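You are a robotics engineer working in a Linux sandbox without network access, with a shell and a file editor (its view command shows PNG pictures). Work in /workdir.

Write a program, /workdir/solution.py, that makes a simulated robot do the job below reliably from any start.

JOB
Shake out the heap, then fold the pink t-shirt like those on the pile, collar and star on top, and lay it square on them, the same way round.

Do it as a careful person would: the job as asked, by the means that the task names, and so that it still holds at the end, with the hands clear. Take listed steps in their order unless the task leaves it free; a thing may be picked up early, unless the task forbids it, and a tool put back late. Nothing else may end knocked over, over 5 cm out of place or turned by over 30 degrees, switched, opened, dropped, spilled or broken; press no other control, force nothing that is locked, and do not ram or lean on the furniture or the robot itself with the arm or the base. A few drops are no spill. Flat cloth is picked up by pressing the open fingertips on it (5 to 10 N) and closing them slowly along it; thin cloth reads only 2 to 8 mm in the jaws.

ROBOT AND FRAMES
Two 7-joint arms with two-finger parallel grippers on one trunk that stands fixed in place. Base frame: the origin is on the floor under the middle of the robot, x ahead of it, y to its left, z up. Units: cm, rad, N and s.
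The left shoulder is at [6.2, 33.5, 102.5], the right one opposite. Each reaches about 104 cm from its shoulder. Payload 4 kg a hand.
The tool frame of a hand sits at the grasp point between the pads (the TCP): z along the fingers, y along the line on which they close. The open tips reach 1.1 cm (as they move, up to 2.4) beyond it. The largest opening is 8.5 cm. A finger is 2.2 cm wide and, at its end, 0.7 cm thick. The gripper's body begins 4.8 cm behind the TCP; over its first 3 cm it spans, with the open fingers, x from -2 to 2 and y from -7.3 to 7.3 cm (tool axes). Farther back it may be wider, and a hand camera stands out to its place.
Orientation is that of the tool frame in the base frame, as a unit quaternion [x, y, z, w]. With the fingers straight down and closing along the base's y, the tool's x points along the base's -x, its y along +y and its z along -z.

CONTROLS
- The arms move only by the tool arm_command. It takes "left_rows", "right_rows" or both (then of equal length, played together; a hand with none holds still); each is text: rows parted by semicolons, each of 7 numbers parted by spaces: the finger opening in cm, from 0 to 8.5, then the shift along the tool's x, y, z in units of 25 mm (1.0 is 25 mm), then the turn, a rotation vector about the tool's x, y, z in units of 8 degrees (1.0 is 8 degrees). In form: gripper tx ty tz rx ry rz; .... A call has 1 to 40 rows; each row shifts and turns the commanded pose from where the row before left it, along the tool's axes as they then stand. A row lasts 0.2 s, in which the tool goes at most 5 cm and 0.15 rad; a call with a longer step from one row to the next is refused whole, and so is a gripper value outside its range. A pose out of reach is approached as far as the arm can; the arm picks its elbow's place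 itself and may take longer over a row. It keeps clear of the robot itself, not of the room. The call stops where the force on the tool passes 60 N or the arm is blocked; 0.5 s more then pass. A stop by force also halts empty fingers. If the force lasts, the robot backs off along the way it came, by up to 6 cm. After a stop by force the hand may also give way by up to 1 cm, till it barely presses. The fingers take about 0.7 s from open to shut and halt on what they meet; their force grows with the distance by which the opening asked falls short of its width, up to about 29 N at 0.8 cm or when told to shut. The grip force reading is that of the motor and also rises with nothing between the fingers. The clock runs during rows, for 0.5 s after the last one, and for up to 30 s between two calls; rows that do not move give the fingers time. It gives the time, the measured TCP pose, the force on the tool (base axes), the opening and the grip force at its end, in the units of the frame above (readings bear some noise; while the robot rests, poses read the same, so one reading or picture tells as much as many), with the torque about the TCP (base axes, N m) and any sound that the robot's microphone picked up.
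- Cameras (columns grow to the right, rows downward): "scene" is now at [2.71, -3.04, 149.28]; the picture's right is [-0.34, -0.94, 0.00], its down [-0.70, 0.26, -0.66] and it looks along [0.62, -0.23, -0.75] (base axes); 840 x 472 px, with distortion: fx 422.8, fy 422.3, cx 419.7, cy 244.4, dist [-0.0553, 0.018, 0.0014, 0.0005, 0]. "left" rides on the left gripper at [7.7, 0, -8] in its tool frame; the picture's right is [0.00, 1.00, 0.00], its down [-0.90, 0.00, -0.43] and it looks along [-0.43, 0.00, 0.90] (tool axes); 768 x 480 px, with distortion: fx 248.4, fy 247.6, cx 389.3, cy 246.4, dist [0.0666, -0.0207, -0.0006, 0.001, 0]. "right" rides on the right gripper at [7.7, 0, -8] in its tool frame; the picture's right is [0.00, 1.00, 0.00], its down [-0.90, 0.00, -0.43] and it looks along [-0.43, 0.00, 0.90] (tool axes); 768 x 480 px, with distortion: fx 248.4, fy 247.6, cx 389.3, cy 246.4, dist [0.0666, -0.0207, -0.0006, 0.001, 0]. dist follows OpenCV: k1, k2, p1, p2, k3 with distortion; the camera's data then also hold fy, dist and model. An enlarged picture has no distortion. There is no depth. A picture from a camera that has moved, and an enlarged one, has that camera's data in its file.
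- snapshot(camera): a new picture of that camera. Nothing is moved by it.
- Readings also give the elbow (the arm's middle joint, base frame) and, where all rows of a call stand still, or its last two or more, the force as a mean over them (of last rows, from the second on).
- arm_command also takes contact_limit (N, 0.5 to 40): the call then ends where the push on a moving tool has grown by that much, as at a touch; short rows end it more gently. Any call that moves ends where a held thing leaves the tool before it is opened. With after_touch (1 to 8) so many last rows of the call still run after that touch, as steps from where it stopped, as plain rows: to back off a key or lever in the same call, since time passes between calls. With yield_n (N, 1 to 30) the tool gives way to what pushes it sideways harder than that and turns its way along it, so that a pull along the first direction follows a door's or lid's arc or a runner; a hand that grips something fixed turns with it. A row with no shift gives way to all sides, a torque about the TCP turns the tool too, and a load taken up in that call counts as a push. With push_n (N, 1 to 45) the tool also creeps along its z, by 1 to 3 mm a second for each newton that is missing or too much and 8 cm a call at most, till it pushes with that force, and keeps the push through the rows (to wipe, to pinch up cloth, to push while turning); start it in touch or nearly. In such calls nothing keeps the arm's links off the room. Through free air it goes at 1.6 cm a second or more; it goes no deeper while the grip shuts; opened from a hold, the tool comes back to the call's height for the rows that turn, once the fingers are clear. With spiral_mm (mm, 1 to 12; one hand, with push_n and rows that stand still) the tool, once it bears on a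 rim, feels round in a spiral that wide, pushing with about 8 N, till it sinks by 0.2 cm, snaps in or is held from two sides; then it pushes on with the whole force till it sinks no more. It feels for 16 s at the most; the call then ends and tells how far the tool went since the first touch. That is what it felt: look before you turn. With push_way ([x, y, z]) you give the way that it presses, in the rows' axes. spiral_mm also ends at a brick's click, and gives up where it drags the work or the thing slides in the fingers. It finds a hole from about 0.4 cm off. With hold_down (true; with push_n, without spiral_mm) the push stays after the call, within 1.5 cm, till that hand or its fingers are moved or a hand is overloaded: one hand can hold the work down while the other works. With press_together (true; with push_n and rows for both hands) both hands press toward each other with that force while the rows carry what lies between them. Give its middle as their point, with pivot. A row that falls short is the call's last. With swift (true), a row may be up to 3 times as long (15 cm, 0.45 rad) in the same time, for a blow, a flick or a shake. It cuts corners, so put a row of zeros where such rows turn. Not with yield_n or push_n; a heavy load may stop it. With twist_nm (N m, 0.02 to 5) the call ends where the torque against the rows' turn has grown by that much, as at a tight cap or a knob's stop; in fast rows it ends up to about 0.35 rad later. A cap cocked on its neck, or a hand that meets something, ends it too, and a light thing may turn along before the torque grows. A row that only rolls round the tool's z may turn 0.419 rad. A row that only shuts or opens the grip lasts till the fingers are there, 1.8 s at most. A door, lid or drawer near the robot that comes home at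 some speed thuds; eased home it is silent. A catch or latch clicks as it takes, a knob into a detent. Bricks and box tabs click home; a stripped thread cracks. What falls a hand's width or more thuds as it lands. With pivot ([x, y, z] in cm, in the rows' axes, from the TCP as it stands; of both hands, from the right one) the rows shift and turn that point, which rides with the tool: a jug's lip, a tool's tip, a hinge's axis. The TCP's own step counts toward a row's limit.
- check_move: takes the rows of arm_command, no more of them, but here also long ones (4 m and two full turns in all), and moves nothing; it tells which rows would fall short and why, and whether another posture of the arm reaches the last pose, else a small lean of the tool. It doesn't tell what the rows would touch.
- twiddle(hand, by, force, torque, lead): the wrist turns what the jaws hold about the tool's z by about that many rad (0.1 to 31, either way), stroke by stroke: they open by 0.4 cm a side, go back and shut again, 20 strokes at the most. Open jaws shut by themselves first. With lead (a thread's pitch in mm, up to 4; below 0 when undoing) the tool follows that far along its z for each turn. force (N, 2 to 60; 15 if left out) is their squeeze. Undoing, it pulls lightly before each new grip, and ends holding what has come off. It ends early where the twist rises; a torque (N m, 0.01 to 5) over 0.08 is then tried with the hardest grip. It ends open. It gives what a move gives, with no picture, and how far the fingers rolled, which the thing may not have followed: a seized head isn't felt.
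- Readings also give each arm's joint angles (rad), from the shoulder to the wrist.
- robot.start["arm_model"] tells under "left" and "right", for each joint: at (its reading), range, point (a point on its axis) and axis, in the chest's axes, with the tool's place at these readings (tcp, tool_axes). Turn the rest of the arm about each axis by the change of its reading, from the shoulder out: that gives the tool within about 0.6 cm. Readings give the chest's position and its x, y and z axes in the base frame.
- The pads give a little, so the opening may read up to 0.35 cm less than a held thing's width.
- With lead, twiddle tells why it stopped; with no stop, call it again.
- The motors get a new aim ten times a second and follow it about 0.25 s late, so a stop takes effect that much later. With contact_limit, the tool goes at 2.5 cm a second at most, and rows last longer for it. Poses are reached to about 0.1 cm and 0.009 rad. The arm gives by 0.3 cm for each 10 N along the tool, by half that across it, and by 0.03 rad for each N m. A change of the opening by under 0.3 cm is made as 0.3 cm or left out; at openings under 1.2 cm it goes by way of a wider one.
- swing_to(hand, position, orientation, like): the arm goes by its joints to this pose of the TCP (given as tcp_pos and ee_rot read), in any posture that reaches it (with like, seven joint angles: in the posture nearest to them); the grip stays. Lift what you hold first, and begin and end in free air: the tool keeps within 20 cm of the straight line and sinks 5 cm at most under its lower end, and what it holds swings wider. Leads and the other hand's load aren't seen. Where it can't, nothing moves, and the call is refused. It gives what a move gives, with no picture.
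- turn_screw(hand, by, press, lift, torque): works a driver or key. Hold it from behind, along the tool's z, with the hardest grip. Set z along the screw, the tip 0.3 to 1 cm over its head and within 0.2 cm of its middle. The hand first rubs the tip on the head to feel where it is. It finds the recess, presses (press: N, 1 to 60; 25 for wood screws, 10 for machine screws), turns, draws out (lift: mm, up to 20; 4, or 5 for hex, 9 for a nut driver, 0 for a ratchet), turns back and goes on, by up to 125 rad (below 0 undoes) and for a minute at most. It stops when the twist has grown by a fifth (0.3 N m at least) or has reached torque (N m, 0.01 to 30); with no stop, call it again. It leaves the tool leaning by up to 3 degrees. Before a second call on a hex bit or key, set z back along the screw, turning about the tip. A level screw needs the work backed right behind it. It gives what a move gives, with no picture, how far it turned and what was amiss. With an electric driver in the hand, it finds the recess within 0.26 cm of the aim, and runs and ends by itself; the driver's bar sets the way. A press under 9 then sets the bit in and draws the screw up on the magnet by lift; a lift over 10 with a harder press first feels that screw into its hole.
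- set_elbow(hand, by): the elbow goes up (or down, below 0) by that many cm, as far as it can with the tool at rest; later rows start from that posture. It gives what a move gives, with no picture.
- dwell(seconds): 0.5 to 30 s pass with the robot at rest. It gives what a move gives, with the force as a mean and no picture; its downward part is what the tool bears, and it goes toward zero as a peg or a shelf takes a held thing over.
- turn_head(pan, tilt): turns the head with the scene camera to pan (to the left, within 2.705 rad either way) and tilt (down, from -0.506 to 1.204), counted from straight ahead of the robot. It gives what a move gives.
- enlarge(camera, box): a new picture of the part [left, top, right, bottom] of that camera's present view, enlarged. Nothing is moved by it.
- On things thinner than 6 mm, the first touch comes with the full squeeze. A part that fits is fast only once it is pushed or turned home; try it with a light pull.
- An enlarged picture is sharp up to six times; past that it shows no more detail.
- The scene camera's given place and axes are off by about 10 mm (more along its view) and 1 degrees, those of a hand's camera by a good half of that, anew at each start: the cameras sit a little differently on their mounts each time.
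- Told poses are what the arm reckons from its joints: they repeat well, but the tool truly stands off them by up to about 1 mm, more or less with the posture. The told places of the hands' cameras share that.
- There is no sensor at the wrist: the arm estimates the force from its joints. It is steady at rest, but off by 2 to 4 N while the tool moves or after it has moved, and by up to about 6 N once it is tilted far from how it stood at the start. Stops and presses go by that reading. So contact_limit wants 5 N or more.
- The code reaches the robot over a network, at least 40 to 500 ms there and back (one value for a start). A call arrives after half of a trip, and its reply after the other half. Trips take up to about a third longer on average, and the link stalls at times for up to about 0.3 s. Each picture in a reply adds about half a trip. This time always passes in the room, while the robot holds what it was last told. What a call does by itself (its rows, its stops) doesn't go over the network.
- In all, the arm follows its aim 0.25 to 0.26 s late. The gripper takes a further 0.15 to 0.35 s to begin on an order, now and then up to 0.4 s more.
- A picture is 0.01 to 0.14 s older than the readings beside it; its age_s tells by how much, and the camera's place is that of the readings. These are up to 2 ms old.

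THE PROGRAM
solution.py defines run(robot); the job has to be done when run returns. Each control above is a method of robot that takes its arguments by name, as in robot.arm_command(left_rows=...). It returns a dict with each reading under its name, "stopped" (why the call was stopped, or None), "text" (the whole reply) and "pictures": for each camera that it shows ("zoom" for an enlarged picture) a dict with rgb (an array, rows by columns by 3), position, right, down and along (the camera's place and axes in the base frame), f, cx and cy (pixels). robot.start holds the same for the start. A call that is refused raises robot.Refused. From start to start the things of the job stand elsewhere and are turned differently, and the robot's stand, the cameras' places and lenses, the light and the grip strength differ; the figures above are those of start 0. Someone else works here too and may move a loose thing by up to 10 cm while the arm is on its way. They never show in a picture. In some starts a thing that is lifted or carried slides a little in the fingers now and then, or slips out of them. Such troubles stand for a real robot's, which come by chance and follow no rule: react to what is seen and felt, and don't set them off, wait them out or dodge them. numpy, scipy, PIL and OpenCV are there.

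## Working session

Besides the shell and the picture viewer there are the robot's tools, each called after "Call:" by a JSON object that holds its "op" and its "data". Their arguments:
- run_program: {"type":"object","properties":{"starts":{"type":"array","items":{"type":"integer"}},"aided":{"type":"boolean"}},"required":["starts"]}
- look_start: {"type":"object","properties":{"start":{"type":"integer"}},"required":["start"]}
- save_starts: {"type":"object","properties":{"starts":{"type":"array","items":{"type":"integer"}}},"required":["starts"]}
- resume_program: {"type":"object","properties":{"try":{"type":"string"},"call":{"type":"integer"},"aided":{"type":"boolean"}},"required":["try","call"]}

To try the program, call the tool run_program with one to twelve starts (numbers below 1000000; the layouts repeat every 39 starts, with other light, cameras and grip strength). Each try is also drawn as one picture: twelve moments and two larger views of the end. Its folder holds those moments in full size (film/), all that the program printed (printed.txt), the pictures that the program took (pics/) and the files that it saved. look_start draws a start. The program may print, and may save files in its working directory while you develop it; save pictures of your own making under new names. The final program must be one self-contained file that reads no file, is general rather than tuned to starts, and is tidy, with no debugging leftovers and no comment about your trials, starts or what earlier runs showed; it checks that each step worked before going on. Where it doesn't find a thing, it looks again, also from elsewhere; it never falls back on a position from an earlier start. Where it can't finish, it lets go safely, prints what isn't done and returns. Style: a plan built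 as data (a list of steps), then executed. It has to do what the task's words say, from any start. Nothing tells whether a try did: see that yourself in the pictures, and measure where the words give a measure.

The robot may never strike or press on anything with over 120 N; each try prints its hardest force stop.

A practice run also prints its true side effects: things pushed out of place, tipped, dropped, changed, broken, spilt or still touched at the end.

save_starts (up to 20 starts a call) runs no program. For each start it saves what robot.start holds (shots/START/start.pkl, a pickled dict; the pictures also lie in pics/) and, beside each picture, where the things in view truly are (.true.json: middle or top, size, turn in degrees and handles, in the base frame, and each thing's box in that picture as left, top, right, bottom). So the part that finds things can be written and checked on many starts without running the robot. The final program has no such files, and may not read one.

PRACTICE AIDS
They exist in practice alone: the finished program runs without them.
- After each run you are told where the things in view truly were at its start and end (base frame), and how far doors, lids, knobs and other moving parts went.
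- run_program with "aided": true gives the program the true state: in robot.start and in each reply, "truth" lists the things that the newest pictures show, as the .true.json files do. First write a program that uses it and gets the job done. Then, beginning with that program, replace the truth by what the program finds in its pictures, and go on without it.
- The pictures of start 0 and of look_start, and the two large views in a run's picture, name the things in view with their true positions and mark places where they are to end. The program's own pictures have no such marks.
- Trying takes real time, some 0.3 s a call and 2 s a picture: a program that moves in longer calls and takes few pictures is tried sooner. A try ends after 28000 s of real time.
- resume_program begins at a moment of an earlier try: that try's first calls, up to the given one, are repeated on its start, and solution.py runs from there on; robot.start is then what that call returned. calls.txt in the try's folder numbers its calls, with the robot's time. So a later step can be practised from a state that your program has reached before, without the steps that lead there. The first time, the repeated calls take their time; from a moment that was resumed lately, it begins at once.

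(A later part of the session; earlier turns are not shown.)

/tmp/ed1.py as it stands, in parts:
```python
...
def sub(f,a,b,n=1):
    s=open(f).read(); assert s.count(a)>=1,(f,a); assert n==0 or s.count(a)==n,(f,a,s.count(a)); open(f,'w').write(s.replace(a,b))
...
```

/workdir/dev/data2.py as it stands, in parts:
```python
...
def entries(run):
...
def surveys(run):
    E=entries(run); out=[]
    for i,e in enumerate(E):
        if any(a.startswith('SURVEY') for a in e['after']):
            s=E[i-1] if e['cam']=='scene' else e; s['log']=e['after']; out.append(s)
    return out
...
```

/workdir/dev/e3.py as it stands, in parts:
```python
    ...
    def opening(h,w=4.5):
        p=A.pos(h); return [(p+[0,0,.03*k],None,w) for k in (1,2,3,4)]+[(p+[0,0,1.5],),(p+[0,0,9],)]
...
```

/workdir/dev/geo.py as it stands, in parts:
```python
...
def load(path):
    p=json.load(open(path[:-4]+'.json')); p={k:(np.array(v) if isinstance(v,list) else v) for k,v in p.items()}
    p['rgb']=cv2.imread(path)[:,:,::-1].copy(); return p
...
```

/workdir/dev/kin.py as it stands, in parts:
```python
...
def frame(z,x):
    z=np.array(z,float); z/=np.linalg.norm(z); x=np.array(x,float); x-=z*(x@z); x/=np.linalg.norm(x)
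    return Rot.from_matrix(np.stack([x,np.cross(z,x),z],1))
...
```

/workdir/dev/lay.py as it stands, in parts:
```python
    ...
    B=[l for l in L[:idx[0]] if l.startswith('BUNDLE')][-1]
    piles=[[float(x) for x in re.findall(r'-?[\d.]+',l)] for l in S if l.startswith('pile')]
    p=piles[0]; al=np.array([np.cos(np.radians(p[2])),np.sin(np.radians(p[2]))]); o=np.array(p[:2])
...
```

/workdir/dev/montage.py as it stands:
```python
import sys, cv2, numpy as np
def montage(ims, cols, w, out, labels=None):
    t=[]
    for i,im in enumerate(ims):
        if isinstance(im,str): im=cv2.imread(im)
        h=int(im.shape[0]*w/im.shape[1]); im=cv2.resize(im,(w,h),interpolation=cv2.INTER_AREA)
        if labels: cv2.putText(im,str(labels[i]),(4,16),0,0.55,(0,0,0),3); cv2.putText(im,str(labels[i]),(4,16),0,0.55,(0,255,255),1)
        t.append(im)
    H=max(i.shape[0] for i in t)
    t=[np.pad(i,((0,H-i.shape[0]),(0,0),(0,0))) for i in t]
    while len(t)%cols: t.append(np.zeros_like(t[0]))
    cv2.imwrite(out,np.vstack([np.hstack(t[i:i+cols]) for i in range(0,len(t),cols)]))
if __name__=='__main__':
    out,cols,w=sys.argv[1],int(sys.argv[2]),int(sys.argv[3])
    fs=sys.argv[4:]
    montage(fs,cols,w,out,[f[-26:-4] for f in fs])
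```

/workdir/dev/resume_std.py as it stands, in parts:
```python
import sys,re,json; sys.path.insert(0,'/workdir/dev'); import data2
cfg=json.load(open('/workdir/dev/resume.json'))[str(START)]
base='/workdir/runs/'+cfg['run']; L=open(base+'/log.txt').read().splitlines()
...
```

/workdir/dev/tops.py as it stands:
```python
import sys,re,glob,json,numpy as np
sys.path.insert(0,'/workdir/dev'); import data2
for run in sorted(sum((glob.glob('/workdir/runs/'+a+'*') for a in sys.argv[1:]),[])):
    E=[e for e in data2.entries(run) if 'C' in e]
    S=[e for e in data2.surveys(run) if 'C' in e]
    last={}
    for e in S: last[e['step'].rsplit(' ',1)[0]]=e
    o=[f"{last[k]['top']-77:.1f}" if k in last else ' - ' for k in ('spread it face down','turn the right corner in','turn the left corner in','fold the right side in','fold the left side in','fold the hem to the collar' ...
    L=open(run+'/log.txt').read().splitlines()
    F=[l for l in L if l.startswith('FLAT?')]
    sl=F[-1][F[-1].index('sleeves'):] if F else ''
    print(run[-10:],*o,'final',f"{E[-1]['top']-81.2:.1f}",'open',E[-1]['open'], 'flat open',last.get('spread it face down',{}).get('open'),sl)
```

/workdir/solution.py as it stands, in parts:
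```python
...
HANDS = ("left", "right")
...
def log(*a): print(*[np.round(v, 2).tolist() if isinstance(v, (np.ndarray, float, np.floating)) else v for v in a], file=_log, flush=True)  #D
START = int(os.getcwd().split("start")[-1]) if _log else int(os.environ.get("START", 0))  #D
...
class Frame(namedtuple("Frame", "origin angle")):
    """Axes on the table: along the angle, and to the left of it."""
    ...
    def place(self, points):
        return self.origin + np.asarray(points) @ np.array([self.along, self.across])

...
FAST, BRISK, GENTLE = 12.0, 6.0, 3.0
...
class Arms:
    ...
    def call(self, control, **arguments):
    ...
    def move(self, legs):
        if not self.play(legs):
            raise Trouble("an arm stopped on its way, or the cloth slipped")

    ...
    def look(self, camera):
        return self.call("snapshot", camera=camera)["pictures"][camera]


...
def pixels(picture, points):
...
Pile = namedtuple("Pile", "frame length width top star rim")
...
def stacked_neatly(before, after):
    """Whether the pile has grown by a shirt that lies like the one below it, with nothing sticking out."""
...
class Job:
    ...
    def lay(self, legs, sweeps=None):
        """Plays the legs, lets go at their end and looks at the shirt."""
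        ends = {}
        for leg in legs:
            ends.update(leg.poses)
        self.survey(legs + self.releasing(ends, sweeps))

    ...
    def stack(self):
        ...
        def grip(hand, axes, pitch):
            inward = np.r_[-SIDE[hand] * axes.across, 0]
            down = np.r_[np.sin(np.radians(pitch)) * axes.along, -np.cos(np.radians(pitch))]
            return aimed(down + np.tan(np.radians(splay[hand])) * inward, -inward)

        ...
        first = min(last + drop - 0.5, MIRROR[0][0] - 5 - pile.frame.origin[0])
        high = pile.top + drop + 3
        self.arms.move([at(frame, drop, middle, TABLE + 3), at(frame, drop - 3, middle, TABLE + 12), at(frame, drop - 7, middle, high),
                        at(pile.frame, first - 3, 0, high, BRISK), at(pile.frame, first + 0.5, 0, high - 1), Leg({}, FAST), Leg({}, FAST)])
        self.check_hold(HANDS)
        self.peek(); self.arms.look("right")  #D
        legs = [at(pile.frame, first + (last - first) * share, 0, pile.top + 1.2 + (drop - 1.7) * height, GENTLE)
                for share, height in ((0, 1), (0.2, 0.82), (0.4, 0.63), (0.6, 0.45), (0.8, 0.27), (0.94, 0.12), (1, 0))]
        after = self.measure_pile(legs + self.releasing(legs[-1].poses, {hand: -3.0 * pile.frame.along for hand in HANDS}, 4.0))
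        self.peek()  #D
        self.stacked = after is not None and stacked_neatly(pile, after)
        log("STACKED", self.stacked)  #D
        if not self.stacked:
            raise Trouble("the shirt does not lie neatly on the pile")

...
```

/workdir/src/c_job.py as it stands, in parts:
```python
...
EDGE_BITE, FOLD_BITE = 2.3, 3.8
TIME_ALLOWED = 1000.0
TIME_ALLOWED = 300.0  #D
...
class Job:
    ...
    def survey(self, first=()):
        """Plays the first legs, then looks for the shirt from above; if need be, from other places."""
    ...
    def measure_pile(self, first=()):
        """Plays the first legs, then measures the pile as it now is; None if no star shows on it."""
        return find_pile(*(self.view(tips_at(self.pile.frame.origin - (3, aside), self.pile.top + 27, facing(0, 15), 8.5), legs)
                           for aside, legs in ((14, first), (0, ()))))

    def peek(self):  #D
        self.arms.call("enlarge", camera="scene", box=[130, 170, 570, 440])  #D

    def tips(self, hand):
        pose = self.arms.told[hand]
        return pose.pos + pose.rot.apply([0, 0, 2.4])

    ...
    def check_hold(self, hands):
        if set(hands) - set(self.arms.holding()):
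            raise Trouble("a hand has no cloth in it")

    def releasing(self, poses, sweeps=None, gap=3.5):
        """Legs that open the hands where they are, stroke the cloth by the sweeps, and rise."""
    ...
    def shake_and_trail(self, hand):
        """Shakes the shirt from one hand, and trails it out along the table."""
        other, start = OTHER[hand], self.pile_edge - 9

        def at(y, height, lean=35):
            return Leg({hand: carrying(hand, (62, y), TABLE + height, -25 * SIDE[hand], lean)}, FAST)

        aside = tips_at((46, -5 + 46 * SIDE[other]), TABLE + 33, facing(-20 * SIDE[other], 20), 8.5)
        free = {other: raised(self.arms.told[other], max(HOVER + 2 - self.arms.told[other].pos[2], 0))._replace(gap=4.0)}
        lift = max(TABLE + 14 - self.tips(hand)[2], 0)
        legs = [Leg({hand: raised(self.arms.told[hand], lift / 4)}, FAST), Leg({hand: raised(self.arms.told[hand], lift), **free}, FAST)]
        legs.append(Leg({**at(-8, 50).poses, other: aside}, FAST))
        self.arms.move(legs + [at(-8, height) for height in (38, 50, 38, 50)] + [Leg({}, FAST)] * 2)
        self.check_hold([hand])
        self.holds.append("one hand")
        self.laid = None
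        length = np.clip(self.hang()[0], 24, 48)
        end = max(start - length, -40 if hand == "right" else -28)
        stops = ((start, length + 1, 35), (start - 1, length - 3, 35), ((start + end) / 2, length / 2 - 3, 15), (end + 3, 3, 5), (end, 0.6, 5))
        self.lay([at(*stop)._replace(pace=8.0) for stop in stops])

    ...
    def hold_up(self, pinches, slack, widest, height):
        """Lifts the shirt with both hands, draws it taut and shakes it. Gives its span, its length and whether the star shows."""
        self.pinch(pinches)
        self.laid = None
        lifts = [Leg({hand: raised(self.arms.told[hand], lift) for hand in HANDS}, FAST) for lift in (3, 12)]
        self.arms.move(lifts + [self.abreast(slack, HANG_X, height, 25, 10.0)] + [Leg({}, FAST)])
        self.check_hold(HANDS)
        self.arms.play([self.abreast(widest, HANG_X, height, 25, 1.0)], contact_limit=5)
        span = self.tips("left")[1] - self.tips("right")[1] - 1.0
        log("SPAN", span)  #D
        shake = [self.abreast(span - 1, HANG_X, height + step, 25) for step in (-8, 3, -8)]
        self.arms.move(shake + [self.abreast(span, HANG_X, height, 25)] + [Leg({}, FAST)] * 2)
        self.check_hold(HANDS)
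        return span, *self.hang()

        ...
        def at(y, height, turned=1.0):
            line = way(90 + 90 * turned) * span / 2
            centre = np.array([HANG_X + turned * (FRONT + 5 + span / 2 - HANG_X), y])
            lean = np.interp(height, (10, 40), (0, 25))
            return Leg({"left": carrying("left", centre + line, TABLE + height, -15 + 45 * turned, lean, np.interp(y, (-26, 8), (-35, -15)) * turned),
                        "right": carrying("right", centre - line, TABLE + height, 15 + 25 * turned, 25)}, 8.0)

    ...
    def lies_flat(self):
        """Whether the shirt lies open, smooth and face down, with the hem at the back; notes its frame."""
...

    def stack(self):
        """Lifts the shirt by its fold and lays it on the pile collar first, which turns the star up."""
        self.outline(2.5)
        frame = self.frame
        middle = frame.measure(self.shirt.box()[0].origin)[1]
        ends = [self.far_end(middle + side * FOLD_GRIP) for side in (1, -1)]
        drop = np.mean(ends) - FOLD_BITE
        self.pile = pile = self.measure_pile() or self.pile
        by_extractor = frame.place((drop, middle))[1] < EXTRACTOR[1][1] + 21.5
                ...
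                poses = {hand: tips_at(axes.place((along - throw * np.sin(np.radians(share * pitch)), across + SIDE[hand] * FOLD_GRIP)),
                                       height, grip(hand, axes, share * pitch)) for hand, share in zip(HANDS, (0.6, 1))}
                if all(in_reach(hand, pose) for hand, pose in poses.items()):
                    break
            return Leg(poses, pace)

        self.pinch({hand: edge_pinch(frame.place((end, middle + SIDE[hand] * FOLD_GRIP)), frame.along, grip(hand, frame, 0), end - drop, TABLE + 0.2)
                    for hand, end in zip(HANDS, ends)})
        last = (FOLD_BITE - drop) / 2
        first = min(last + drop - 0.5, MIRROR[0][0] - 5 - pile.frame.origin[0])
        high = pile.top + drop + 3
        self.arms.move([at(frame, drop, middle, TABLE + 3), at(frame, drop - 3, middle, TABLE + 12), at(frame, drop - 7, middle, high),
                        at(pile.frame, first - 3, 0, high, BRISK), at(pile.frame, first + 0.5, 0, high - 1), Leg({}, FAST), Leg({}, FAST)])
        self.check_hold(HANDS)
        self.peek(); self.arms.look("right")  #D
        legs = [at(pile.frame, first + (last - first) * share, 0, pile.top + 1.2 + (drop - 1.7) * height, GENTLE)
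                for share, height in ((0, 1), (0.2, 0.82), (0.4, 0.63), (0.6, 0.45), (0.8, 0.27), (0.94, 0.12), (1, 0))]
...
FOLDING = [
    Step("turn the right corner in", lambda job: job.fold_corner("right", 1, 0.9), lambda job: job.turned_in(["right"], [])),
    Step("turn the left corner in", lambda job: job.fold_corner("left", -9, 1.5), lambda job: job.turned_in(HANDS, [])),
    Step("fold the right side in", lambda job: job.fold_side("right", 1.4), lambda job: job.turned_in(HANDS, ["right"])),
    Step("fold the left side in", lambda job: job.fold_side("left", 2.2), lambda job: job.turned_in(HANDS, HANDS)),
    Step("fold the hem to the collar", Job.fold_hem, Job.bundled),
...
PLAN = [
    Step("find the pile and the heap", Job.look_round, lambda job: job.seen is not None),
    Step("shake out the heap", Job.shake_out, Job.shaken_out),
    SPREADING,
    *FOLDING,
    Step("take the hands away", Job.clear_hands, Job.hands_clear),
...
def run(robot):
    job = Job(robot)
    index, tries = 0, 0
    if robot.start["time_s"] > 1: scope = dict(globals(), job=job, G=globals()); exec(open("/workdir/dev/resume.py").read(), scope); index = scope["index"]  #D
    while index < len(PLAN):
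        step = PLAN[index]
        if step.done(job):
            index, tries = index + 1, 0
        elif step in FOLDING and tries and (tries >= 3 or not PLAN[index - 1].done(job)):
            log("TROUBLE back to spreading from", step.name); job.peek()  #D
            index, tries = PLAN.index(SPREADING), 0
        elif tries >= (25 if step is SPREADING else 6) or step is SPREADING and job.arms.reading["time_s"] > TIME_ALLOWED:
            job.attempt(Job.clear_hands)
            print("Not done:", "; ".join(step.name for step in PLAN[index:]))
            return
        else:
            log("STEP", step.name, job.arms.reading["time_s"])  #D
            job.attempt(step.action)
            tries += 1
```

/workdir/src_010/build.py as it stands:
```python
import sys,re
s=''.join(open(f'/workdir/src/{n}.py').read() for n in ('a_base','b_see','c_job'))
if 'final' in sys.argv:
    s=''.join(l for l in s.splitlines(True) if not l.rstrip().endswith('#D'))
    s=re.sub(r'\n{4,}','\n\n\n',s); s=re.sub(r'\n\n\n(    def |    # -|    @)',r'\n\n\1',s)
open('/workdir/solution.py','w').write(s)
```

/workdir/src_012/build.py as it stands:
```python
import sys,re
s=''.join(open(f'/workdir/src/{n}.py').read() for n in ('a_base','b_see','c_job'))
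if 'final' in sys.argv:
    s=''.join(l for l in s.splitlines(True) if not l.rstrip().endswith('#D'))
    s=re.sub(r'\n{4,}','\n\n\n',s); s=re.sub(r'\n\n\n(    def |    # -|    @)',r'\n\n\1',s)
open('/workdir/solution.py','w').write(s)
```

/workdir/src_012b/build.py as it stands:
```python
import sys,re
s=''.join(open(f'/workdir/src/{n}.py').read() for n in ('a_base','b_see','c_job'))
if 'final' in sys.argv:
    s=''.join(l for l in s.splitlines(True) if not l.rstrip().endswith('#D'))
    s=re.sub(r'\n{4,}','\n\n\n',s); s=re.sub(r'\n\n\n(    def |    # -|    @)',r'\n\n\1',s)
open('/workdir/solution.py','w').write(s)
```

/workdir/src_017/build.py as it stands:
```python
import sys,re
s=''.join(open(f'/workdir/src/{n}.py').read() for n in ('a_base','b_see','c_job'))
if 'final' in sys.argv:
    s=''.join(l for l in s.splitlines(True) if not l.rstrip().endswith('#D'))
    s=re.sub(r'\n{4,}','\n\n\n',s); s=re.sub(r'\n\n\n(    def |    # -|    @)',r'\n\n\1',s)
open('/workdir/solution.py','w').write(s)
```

```bash
cd /workdir; cat > dev/resume.py <<'E'
import sys,re,json; sys.path.insert(0,'/workdir/dev'); import data2
cfg=json.load(open('/workdir/dev/resume.json'))[str(START)]
base='/workdir/runs/'+cfg['run']; L=open(base+'/log.txt').read().splitlines()
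job.errors=dict(zip(HANDS,[np.array(json.loads(l[6:l.index(']')+1])) for l in L if l.startswith('mount')]))
v=[float(x) for x in re.findall(r'-?[\d.]+',[l for l in L if l.startswith('pile')][0])]
f=Frame(np.array(v[:2]),v[2]); job.pile=Pile(f,v[3],v[4],v[5],f.place(v[6:8]),None)
job.holds=['one hand','one hand','hem']
for l in L:
    if l.startswith(('mount','pile')): log(l)
    if l.startswith('pile'): break
if cfg['index']>2:
    e=[e for e in data2.surveys(base) if e['step'].startswith('spread') and e['call']<cfg.get('before',1e9)][-1]
    job.seen=data2.pic(e); log('flat',e['call'],job.lies_flat())
index=cfg['index']; G['TIME_ALLOWED']=cfg.get('time',0)
if 'exp' in cfg: exec(open('/workdir/dev/'+cfg['exp']).read(),G)
if 'stop' in cfg: del PLAN[cfg['stop']:]
job.survey()
E
python - <<'E'
import re,textwrap
s=open('/workdir/src/c_job.py').read()
a=s.index('    def stack(self):'); b=s.index('        self.check_hold(HANDS)\n        self.peek(); self.arms.look("right")')
head=textwrap.dedent(s[a:b])
head=head.replace("    last = (FOLD_BITE - drop) / 2","    shots(self)\n    last = (FOLD_BITE - drop) / 2")
tail='''    shots(self)
    legs = [at(pile.frame, first + (last - first) * share, 0, pile.top + 1.2 + (drop - 1.7) * height, GENTLE)
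            for share, height in ((0, 1), (0.2, 0.82), (0.4, 0.63), (0.6, 0.45), (0.8, 0.27), (0.94, 0.12), (1, 0))]
    rel = self.releasing(legs[-1].poses, {hand: -3.0 * pile.frame.along for hand in HANDS}, 4.0)
    for part in (legs[:1], legs[1:4], legs[4:5], legs[5:], rel[1:5], rel[5:6]):
        self.arms.move(part); shots(self)
    after = self.measure_pile(rel[6:])
    shots(self, ())
    log(after is not None and stacked_neatly(pile, after))
    self.stacked = True
def shots(self, hands=HANDS):
    z = self.tips("left"); c = (z + self.tips("right")) / 2 if hands else np.r_[self.pile.frame.origin, 83]
    if not hasattr(self, "scene"): self.scene = self.arms.look("scene")
    c = np.r_[self.pile.frame.origin, max(c[2] - 6, 83)] if c[1] > 12 else c
    u, v = pixels(self.scene, c[None])[0]
    self.arms.call("enlarge", camera="scene", box=[int(u - 85), int(v - 85), int(u + 85), int(v + 75)])
    for hand in hands: self.arms.look(hand)
PLAN[8] = PLAN[8]._replace(action=stack)
FOLDING[-1] = PLAN[8]
'''
open('/workdir/dev/exp0.py','w').write(head+tail)
E
echo '{"68":{"run":"017_start68","index":8,"stop":9,"exp":"exp0.py"},"62":{"run":"017_start62","index":8,"stop":9,"exp":"exp0.py"},"69":{"run":"017_start69","index":8,"stop":9,"exp":"exp0.py"}}' > dev/resume.json
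cat dev/exp0.py | head -40; for s in 62 69; do grep -B8 "STEP lay it" runs/017_start$s/log.txt | grep "  P\|STEP"; done; python src/build.py; diff solution.py runs/017_start68/solution.py | head -30
```

```text
def stack(self):
    """Lifts the shirt by its fold and lays it on the pile collar first, which turns the star up."""
    self.outline(2.5)
    frame = self.frame
    middle = frame.measure(self.shirt.box()[0].origin)[1]
    ends = [self.far_end(middle + side * FOLD_GRIP) for side in (1, -1)]
    drop = np.mean(ends) - FOLD_BITE
    self.pile = pile = self.measure_pile() or self.pile
    by_extractor = frame.place((drop, middle))[1] < EXTRACTOR[1][1] + 21.5
    splay = dict(zip(HANDS, (32, 12) if by_extractor else (22, 33)))

    def grip(hand, axes, pitch):
        inward = np.r_[-SIDE[hand] * axes.across, 0]
        down = np.r_[np.sin(np.radians(pitch)) * axes.along, -np.cos(np.radians(pitch))]
        return aimed(down + np.tan(np.radians(splay[hand])) * inward, -inward)

    def at(axes, along, across, height, pace=4.5):
        """Fingers that pitch forward for reach throw the hanging cloth ahead, so they stay back by as much."""
        throw = np.interp(height - pile.top, (2, 10), (0, 2.5))
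        for pitch in range(0, 86, 2):
            poses = {hand: tips_at(axes.place((along - throw * np.sin(np.radians(share * pitch)), across + SIDE[hand] * FOLD_GRIP)),
                                   height, grip(hand, axes, share * pitch)) for hand, share in zip(HANDS, (0.6, 1))}
            if all(in_reach(hand, pose) for hand, pose in poses.items()):
                break
        return Leg(poses, pace)

    self.pinch({hand: edge_pinch(frame.place((end, middle + SIDE[hand] * FOLD_GRIP)), frame.along, grip(hand, frame, 0), end - drop, TABLE + 0.2)
                for hand, end in zip(HANDS, ends)})
    shots(self)
    last = (FOLD_BITE - drop) / 2
    first = min(last + drop - 0.5, MIRROR[0][0] - 5 - pile.frame.origin[0])
    high = pile.top + drop + 3
    self.arms.move([at(frame, drop, middle, TABLE + 3), at(frame, drop - 3, middle, TABLE + 12), at(frame, drop - 7, middle, high),
                    at(pile.frame, first - 3, 0, high, BRISK), at(pile.frame, first + 0.5, 0, high - 1), Leg({}, FAST), Leg({}, FAST)])
    shots(self)
    legs = [at(pile.frame, first + (last - first) * share, 0, pile.top + 1.2 + (drop - 1.7) * height, GENTLE)
            for share, height in ((0, 1), (0.2, 0.82), (0.4, 0.63), (0.6, 0.45), (0.8, 0.27), (0.94, 0.12), (1, 0))]
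    rel = self.releasing(legs[-1].poses, {hand: -3.0 * pile.frame.along for hand in HANDS}, 4.0)
    for part in (legs[:1], legs[1:4], legs[4:5], legs[5:], rel[1:5], rel[5:6]):
        self.arms.move(part); shots(self)
  P 135 snapshot left
  P 136 snapshot scene
STEP lay it on the pile 313.9
  P 89 snapshot left
  P 90 snapshot scene
STEP lay it on the pile 219.1
```

```bash
cd /workdir; sed -n 132,137p runs/017_start62/calls.txt; sed -n 86,91p runs/017_start69/calls.txt
```

```text
132 301.0 s snapshot
133 311.8 s arm_command
134 313.9 s arm_command
135 314.0 s snapshot
136 314.2 s snapshot
137 316.0 s arm_command
86 205.6 s snapshot
87 215.4 s arm_command
88 219.1 s arm_command
89 219.3 s snapshot
90 219.8 s snapshot
91 221.7 s arm_command
```

Call:
{"op": "resume_program", "data": {"try": "017_start68", "call": 102, "aided": true}}

```text
start 68: the program ran to its end; ended at 294 s after 45 calls; force stops 0; side effects: none; picture: runs/018_start68/film.png
truly, at the start (base frame, cm): pink t-shirt middle [62.9, -27.6, 79.8], its own corners (two of the hem, then the upper outer ends) [[65.1, -33.7, 77.2], [70.5, -26.3, 77.2], [71.0, -22.3, 77.1], [58.8, -35.9, 77.1]], the middle of its top edge [58.9, -18.2, 77.2], 20% lying open; green towel middle [66.1, -65.9, 79.7], its own corners [[68.4, -59.2, 77.3], [55.0, -66.3, 77.3], [56.1, -64.7, 81.3], [81.4, -66.7, 80.4]], 23% lying open; dust extractor switch middle [73.1, -54.0, 79.9], turned to -18.0 degrees (shut -18.0, open 18.0)
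truly, at the end (base frame, cm): pink t-shirt middle [65.2, 31.3, 82.5], its own corners (two of the hem, then the upper outer ends) [[72.4, 35.3, 82.2], [73.3, 29.7, 82.1], [73.3, 29.7, 83.7], [66.1, 31.3, 81.8]], the middle of its top edge [76.3, 30.7, 81.7], 29% lying open; folded pink t-shirt middle [66.6, 31.7, 80.1], turned -90.0 degrees; make-up mirror middle [88.2, 40.5, 99.5], turned -90.0 degrees; folded pink t-shirt middle [66.5, 31.9, 78.0], turned -93.0 degrees; make-up mirror switch middle [84.2, 31.5, 81.1], turned to -18.0 degrees (shut -18.0, open 18.0); dust extractor switch middle [73.1, -54.0, 79.9], turned to -18.0 degrees (shut -18.0, open 18.0); green towel middle [66.1, -65.9, 79.7], its own corners [[68.4, -59.2, 77.3], [55.0, -66.3, 77.3], [56.1, -64.7, 81.3], [81.4, -66.7, 80.4]], 23% lying open; worn gel swatch middle [84.2, -40.5, 84.7], turned -90.0 degrees
truly, parts that move: dust extractor switch turns from -18 (shut) to 18 (open) degrees: -18 at the start, -18 to -18 on the way, -18 at the end; dust extractor drawer slides from 0 (shut) to 160 (open) mm: -0 at the start, -0 to -0 on the way, -0 at the end; make-up mirror switch turns from -18 (shut) to 18 (open) degrees: -18 at the start, -18 to -18 on the way, -18 at the end; nail cupboard right door turns from 0 (shut) to 100 (open) degrees: 0 at the start, 0 to 0 on the way, 0 at the end; nail drill switch slides from 0 (shut) to 12 (open) mm: -0 at the start, -0 to -0 on the way, -0 at the end; wax heater dial turns from 0 (shut) to 180 (open) degrees: 0 at the start, 0 to 0 on the way, 0 at the end; nail cupboard left door turns from 0 (shut) to 100 (open) degrees: 0 at the start, 0 to 0 on the way, 0 at the end
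```

```bash
cd /workdir; cat > dev/v_lay.py <<'E'
import sys,cv2,numpy as np
sys.path.insert(0,'/workdir/dev'); import data2
from montage import montage
run='/workdir/runs/'+sys.argv[2]
E=[e for e in data2.entries(run) if e['step'].startswith('lay')]
ims=[];lab=[]
for i,e in enumerate(E):
    if e['kind']=='enlarge':
        print(e['call'],e.get('N'),e.get('C',np.zeros((4,3)))[:2].tolist(),e.get('top'))
        row=[e]+[x for x in E[i+1:i+3] if x['kind']=='snapshot' and x['cam']!='scene']
        for k in range(3):
            if k<len(row):
                im=cv2.imread(row[k]['file'])
                if k: im=im[60:440,180:590]
                im=cv2.resize(im,(400,370),interpolation=cv2.INTER_CUBIC)
            else: im=np.zeros((370,400,3),np.uint8)
            cv2.putText(im,str(e['call']),(4,16),0,.6,(255,255,255),2); ims.append(im)
cols=[np.vstack(ims[i:i+3]) for i in range(0,len(ims),3)]
h=(len(cols)+1)//2
cv2.imwrite('/workdir/view/'+sys.argv[1]+'a.png',np.hstack(cols[:h])); cv2.imwrite('/workdir/view/'+sys.argv[1]+'b.png',np.hstack(cols[h:]))
E
python dev/v_lay.py l 018_start68; grep "^#\|NEAT" runs/018_start68/log.txt | cut -c1-190
```

```text
10 [49.1 -3.5 76.5] [[52.1, -1.4, 77.7], [52.5, -3.1, 77.8]] 81.1
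14 [78.8 31.1 81.1] [[75.6, 35.3, 84.9], [74.0, 30.4, 84.7]] 103.5
18 [78.7 31.  79.9] [[75.7, 35.3, 82.4], [74.5, 30.5, 82.1]] 101.0
22 [78.8 30.7 80. ] [[74.4, 35.7, 81.6], [73.9, 30.1, 81.4]] 91.9
26 [78.8 30.9 81.5] [[73.4, 35.3, 81.9], [73.7, 29.9, 81.6]] 88.8
30 [76.9 31.1 81.8] [[72.4, 35.2, 82.3], [73.4, 29.7, 81.9]] 84.9
34 [77.1 31.1 81.9] [[72.6, 35.3, 82.2], [73.5, 29.7, 81.8]] 84.7
38 [76.2 30.7 81.7] [[72.4, 35.3, 82.2], [73.3, 29.7, 82.1]] 84.5
45 [76.3 30.7 81.7] [[72.4, 35.3, 82.2], [73.3, 29.7, 82.1]] 84.5
#1 t=251.3 n=2 real=2  l:[57.59, -3.88, 116.41] g8.52 F[0.3, -1.0, 0.5] q[1.332, -0.325] r:[49.74, -45.14, 111.3] g8.52 F[-0.4, -0.5, -1.2] q[1.197, 0.744]
#4 t=254.3 n=3 real=3  l:[62.84, 17.7, 108.72] g8.52 F[0.9, -0.8, 1.0] q[1.29, -0.147] r:[49.66, -45.13, 111.43] g8.52 F[-0.2, -0.4, -2.6] q[1.201, 0.745]
#6 t=256.3 n=3 real=2  l:[62.85, 31.69, 108.73] g8.52 F[1.4, -0.9, -1.2] q[1.25, 0.134] r:[49.68, -45.21, 111.36] g8.52 F[-1.2, -0.4, -1.9] q[1.199, 0.747]
#8 t=262.2 n=18 real=56  l:[66.42, 3.05, 80.41] g0.75 F[4.1, -1.5, 7.4] q[1.133, -1.389] r:[66.04, -10.95, 80.27] g0.84 F[2.5, 0.8, 6.6] q[1.073, -1.124]
#13 t=268.2 n=17 real=97  l:[75.72, 38.5, 103.42] g0.72 F[1.4, -3.9, -3.0] q[1.443, -0.962] r:[74.47, 24.32, 103.14] g0.72 F[1.0, -0.3, -3.0] q[0.792, -1.789]
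#17 t=270.5 n=1 real=23  l:[75.32, 38.54, 100.99] g0.72 F[1.8, -6.1, -0.1] q[1.408, -0.932] r:[74.11, 24.33, 100.75] g0.72 F[-0.4, -1.2, -2.8] q[0.777, -1.777]
#21 t=274.0 n=6 real=50  l:[65.8, 38.58, 91.73] g0.72 F[-0.1, -1.8, -0.4] q[1.408, -0.867] r:[65.11, 24.43, 91.64] g0.72 F[0.1, -0.3, -1.7] q[1.018, -1.881]
#25 t=276.4 n=2 real=22  l:[62.64, 38.67, 88.69] g0.72 F[2.8, -2.6, 0.0] q[1.403, -0.845] r:[62.2, 24.46, 88.57] g0.72 F[1.1, 0.3, -1.8] q[1.091, -1.923]
#29 t=279.1 n=3 real=31  l:[59.24, 38.78, 84.69] g0.75 F[0.2, -2.4, 10.1] q[1.29, -0.747] r:[58.82, 24.55, 84.65] g0.75 F[1.4, 0.6, 3.1] q[0.958, -1.827]
#33 t=281.9 n=4 real=29  l:[59.04, 38.77, 84.42] g4.08 F[-0.1, -3.2, 3.4] q[1.288, -0.749] r:[58.67, 24.48, 84.32] g4.05 F[-0.5, -1.1, 2.7] q[0.969, -1.836]
#37 t=285.3 n=3 real=27  l:[56.11, 38.78, 84.61] g4.08 F[1.1, -1.2, 2.1] q[1.255, -0.688] r:[55.76, 24.55, 84.42] g4.05 F[-0.2, -0.3, -1.6] q[0.897, -1.805]
#41 t=290.9 n=9 real=19  l:[62.99, 17.73, 108.61] g8.52 F[2.0, -1.3, 0.5] q[1.293, -0.143] r:[49.6, -45.18, 111.29] g8.52 F[0.7, -0.5, -0.8] q[1.182, 0.614]
#43 t=292.8 n=3 real=2  l:[62.99, 31.76, 108.63] g8.52 F[1.6, -1.3, -0.8] q[1.253, 0.138] r:[49.61, -45.17, 111.28] g8.52 F[-0.8, -1.6, -2.1] q[1.182, 0.613]
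NEAT? rise 3.47 edges 1.31 size 0.0 0.6 sticks 0.24 star [1.24, -0.42] centre [-0.26, -0.56] turn -2.45
```

View /workdir/view/la.png

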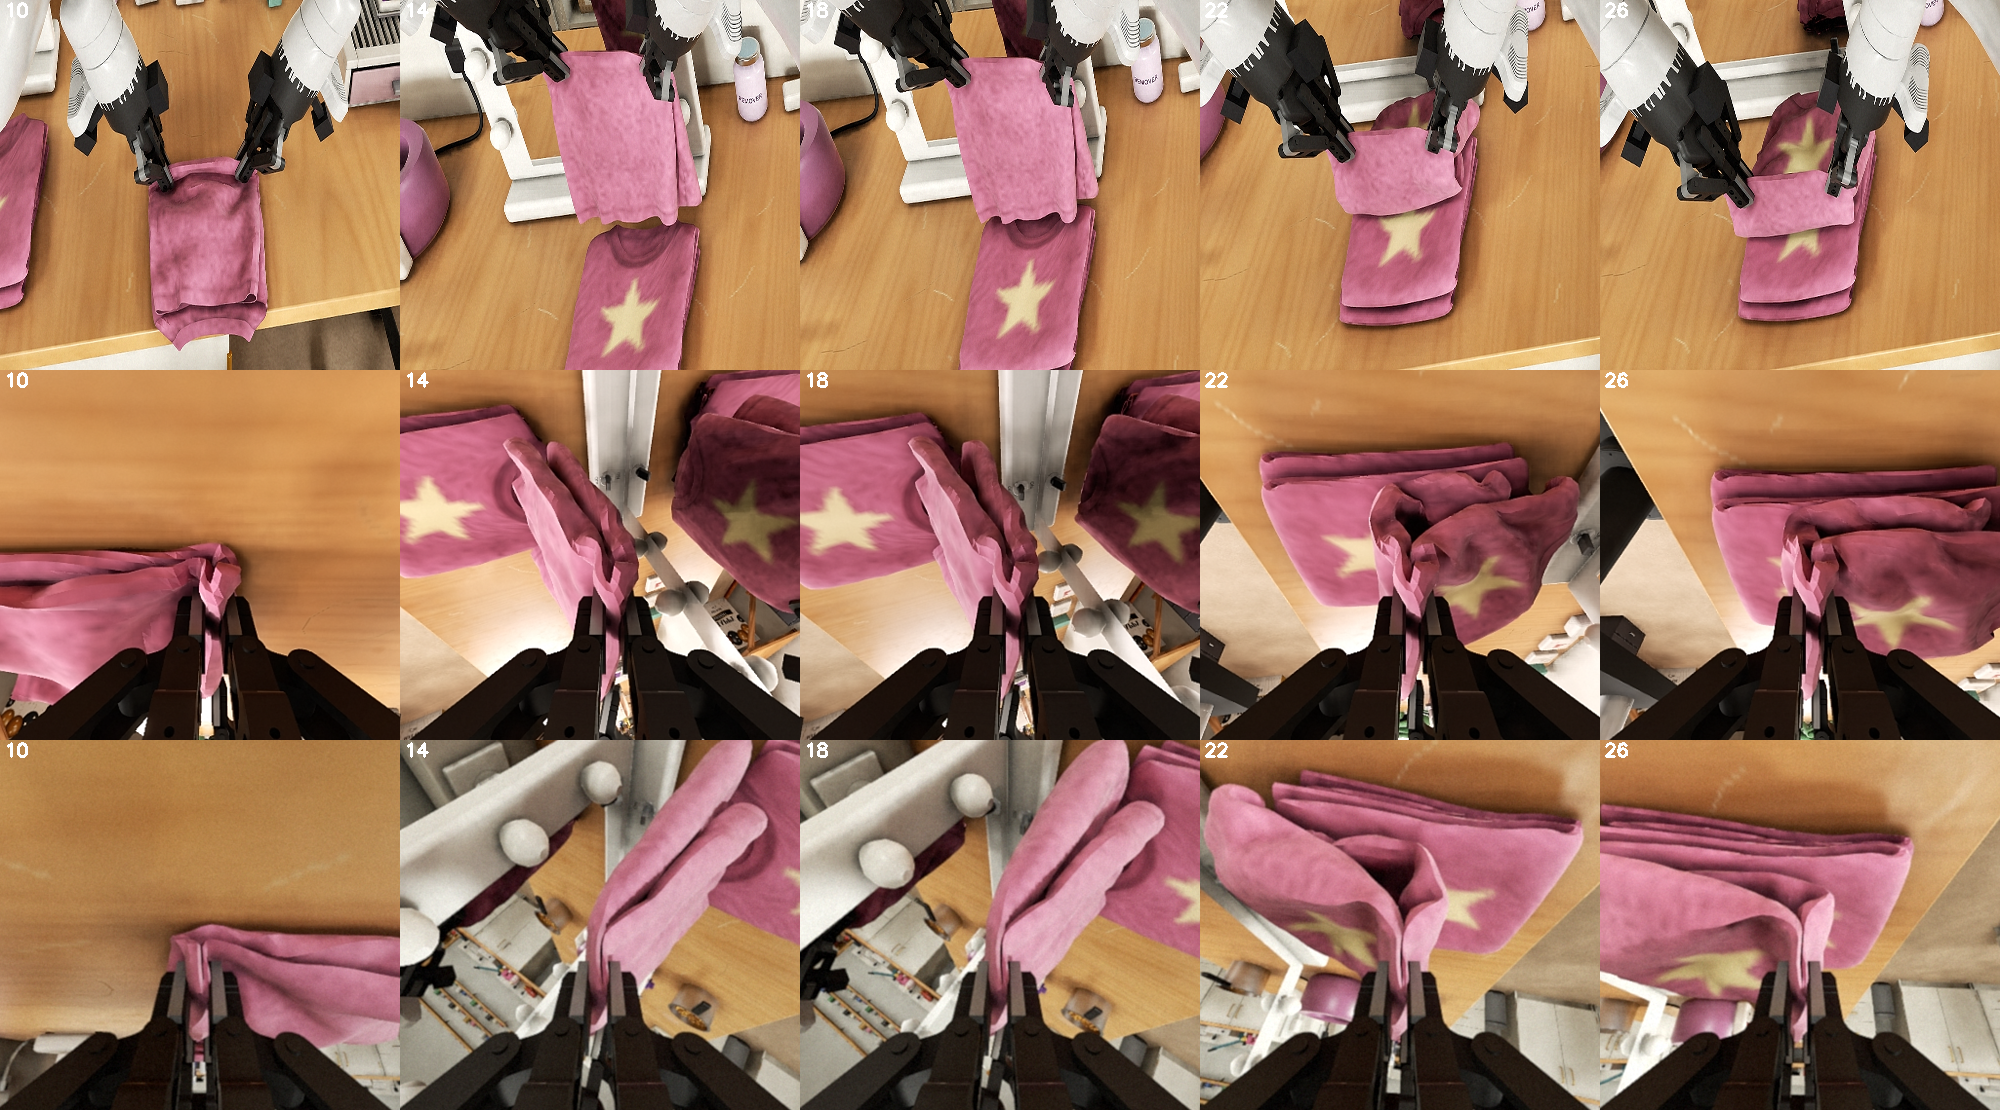

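View /workdir/view/lb.png

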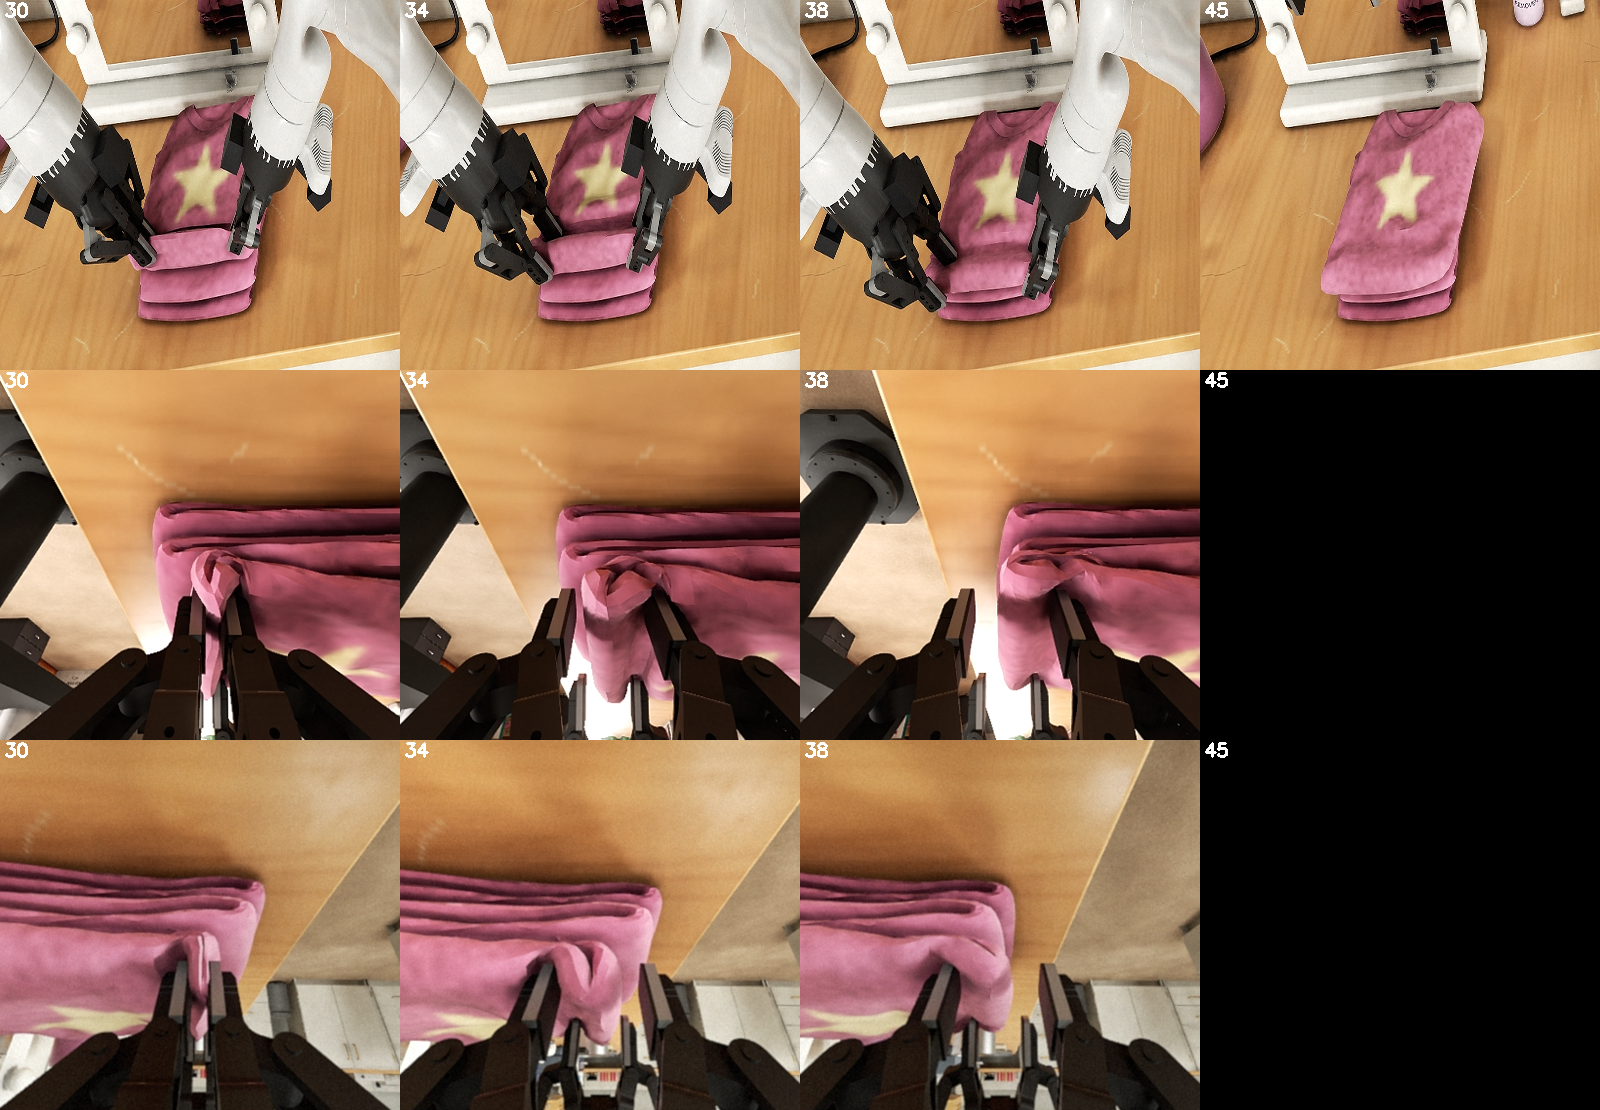

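```bash
cd /workdir
python - <<'E'
exec(open('/tmp/ed1.py').read())
sub(C,'''    def stack(self):''','''    def stack(self):''')
sub(C,'''        def at(axes, along, across, height, pace=4.5):
''','''        def at(axes, along, across, height, pace=4.5, gap=0.0):
''')
sub(C,'''height, grip(hand, axes, share * pitch)) for hand, share in zip(HANDS, (0.6, 1))}''','''height, grip(hand, axes, share * pitch), gap) for hand, share in zip(HANDS, (0.6, 1))}''')
sub(C,'''        after = self.measure_pile(legs + self.releasing(legs[-1].poses, {hand: -3.0 * pile.frame.along for hand in HANDS}, 4.0))
''','''        # The hands draw back as they open, so that the far fingers don't push a pleat into the top layer.
        legs += [at(pile.frame, last - (gap - 0.7) / 2, 0, pile.top + 1.2, gap=gap) for gap in (1.6, 2.4, 3.2, 4.0)]
        after = self.measure_pile(legs + self.releasing(legs[-1].poses, {hand: -1.5 * pile.frame.along for hand in HANDS}, 4.0))
''')
E
cat > dev/exp1.py <<'E'
_sn = stacked_neatly
def stacked_neatly(a, b):
    log("true verdict", _sn(a, b)); return False
E
echo '{"68":{"run":"017_start68","index":8,"time":295,"exp":"exp1.py"}}' > dev/resume.json; python src/build.py; python -c "import ast;ast.parse(open('/workdir/solution.py').read())"
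```

```text
(no output)
```

Call:
{"op": "resume_program", "data": {"try": "017_start68", "call": 102, "aided": true}}

```text
start 68: the program ran to its end; ended at 322 s after 46 calls; force stops 0; side effects: none; picture: runs/019_start68/film.png
truly, at the start (base frame, cm): pink t-shirt middle [62.9, -27.6, 79.8], its own corners (two of the hem, then the upper outer ends) [[65.1, -33.7, 77.2], [70.5, -26.3, 77.2], [71.0, -22.3, 77.1], [58.8, -35.9, 77.1]], the middle of its top edge [58.9, -18.2, 77.2], 20% lying open; green towel middle [66.1, -65.9, 79.7], its own corners [[68.4, -59.2, 77.3], [55.0, -66.3, 77.3], [56.1, -64.7, 81.3], [81.4, -66.7, 80.4]], 23% lying open; dust extractor switch middle [73.1, -54.0, 79.9], turned to -18.0 degrees (shut -18.0, open 18.0)
truly, at the end (base frame, cm): pink t-shirt middle [64.7, 31.5, 82.5], its own corners (two of the hem, then the upper outer ends) [[73.3, 35.9, 81.5], [73.1, 29.0, 82.0], [70.8, 31.3, 83.5], [65.1, 32.6, 81.6]], the middle of its top edge [77.2, 30.3, 81.3], 29% lying open; folded pink t-shirt middle [66.6, 31.7, 80.1], turned -90.0 degrees; folded pink t-shirt middle [66.5, 31.9, 78.0], turned -93.0 degrees; dust extractor switch middle [73.1, -54.0, 79.9], turned to -18.0 degrees (shut -18.0, open 18.0); make-up mirror middle [88.2, 40.5, 99.5], turned -90.0 degrees; green towel middle [66.1, -65.9, 79.7], its own corners [[68.4, -59.2, 77.3], [55.0, -66.3, 77.3], [56.1, -64.7, 81.3], [81.4, -66.7, 80.4]], 23% lying open; worn gel swatch middle [84.2, -40.5, 84.7], turned -90.0 degrees
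truly, parts that move: dust extractor switch turns from -18 (shut) to 18 (open) degrees: -18 at the start, -18 to -18 on the way, -18 at the end; make-up mirror switch turns from -18 (shut) to 18 (open) degrees: -18 at the start, -18 to -18 on the way, -18 at the end; dust extractor drawer slides from 0 (shut) to 160 (open) mm: -0 at the start, -0 to -0 on the way, -0 at the end; nail cupboard right door turns from 0 (shut) to 100 (open) degrees: 0 at the start, 0 to 0 on the way, 0 at the end
Setback: the shirt does not lie neatly on the pile
Setback: an arm stopped on its way, or the cloth slipped
Setback: an arm stopped on its way, or the cloth slipped
Setback: an arm stopped on its way, or the cloth slipped
Not done: spread it face down; turn the right corner in; turn the left corner in; fold the right side in; fold the left side in; fold the hem to the collar; lay it on the pile; take the hands away
```

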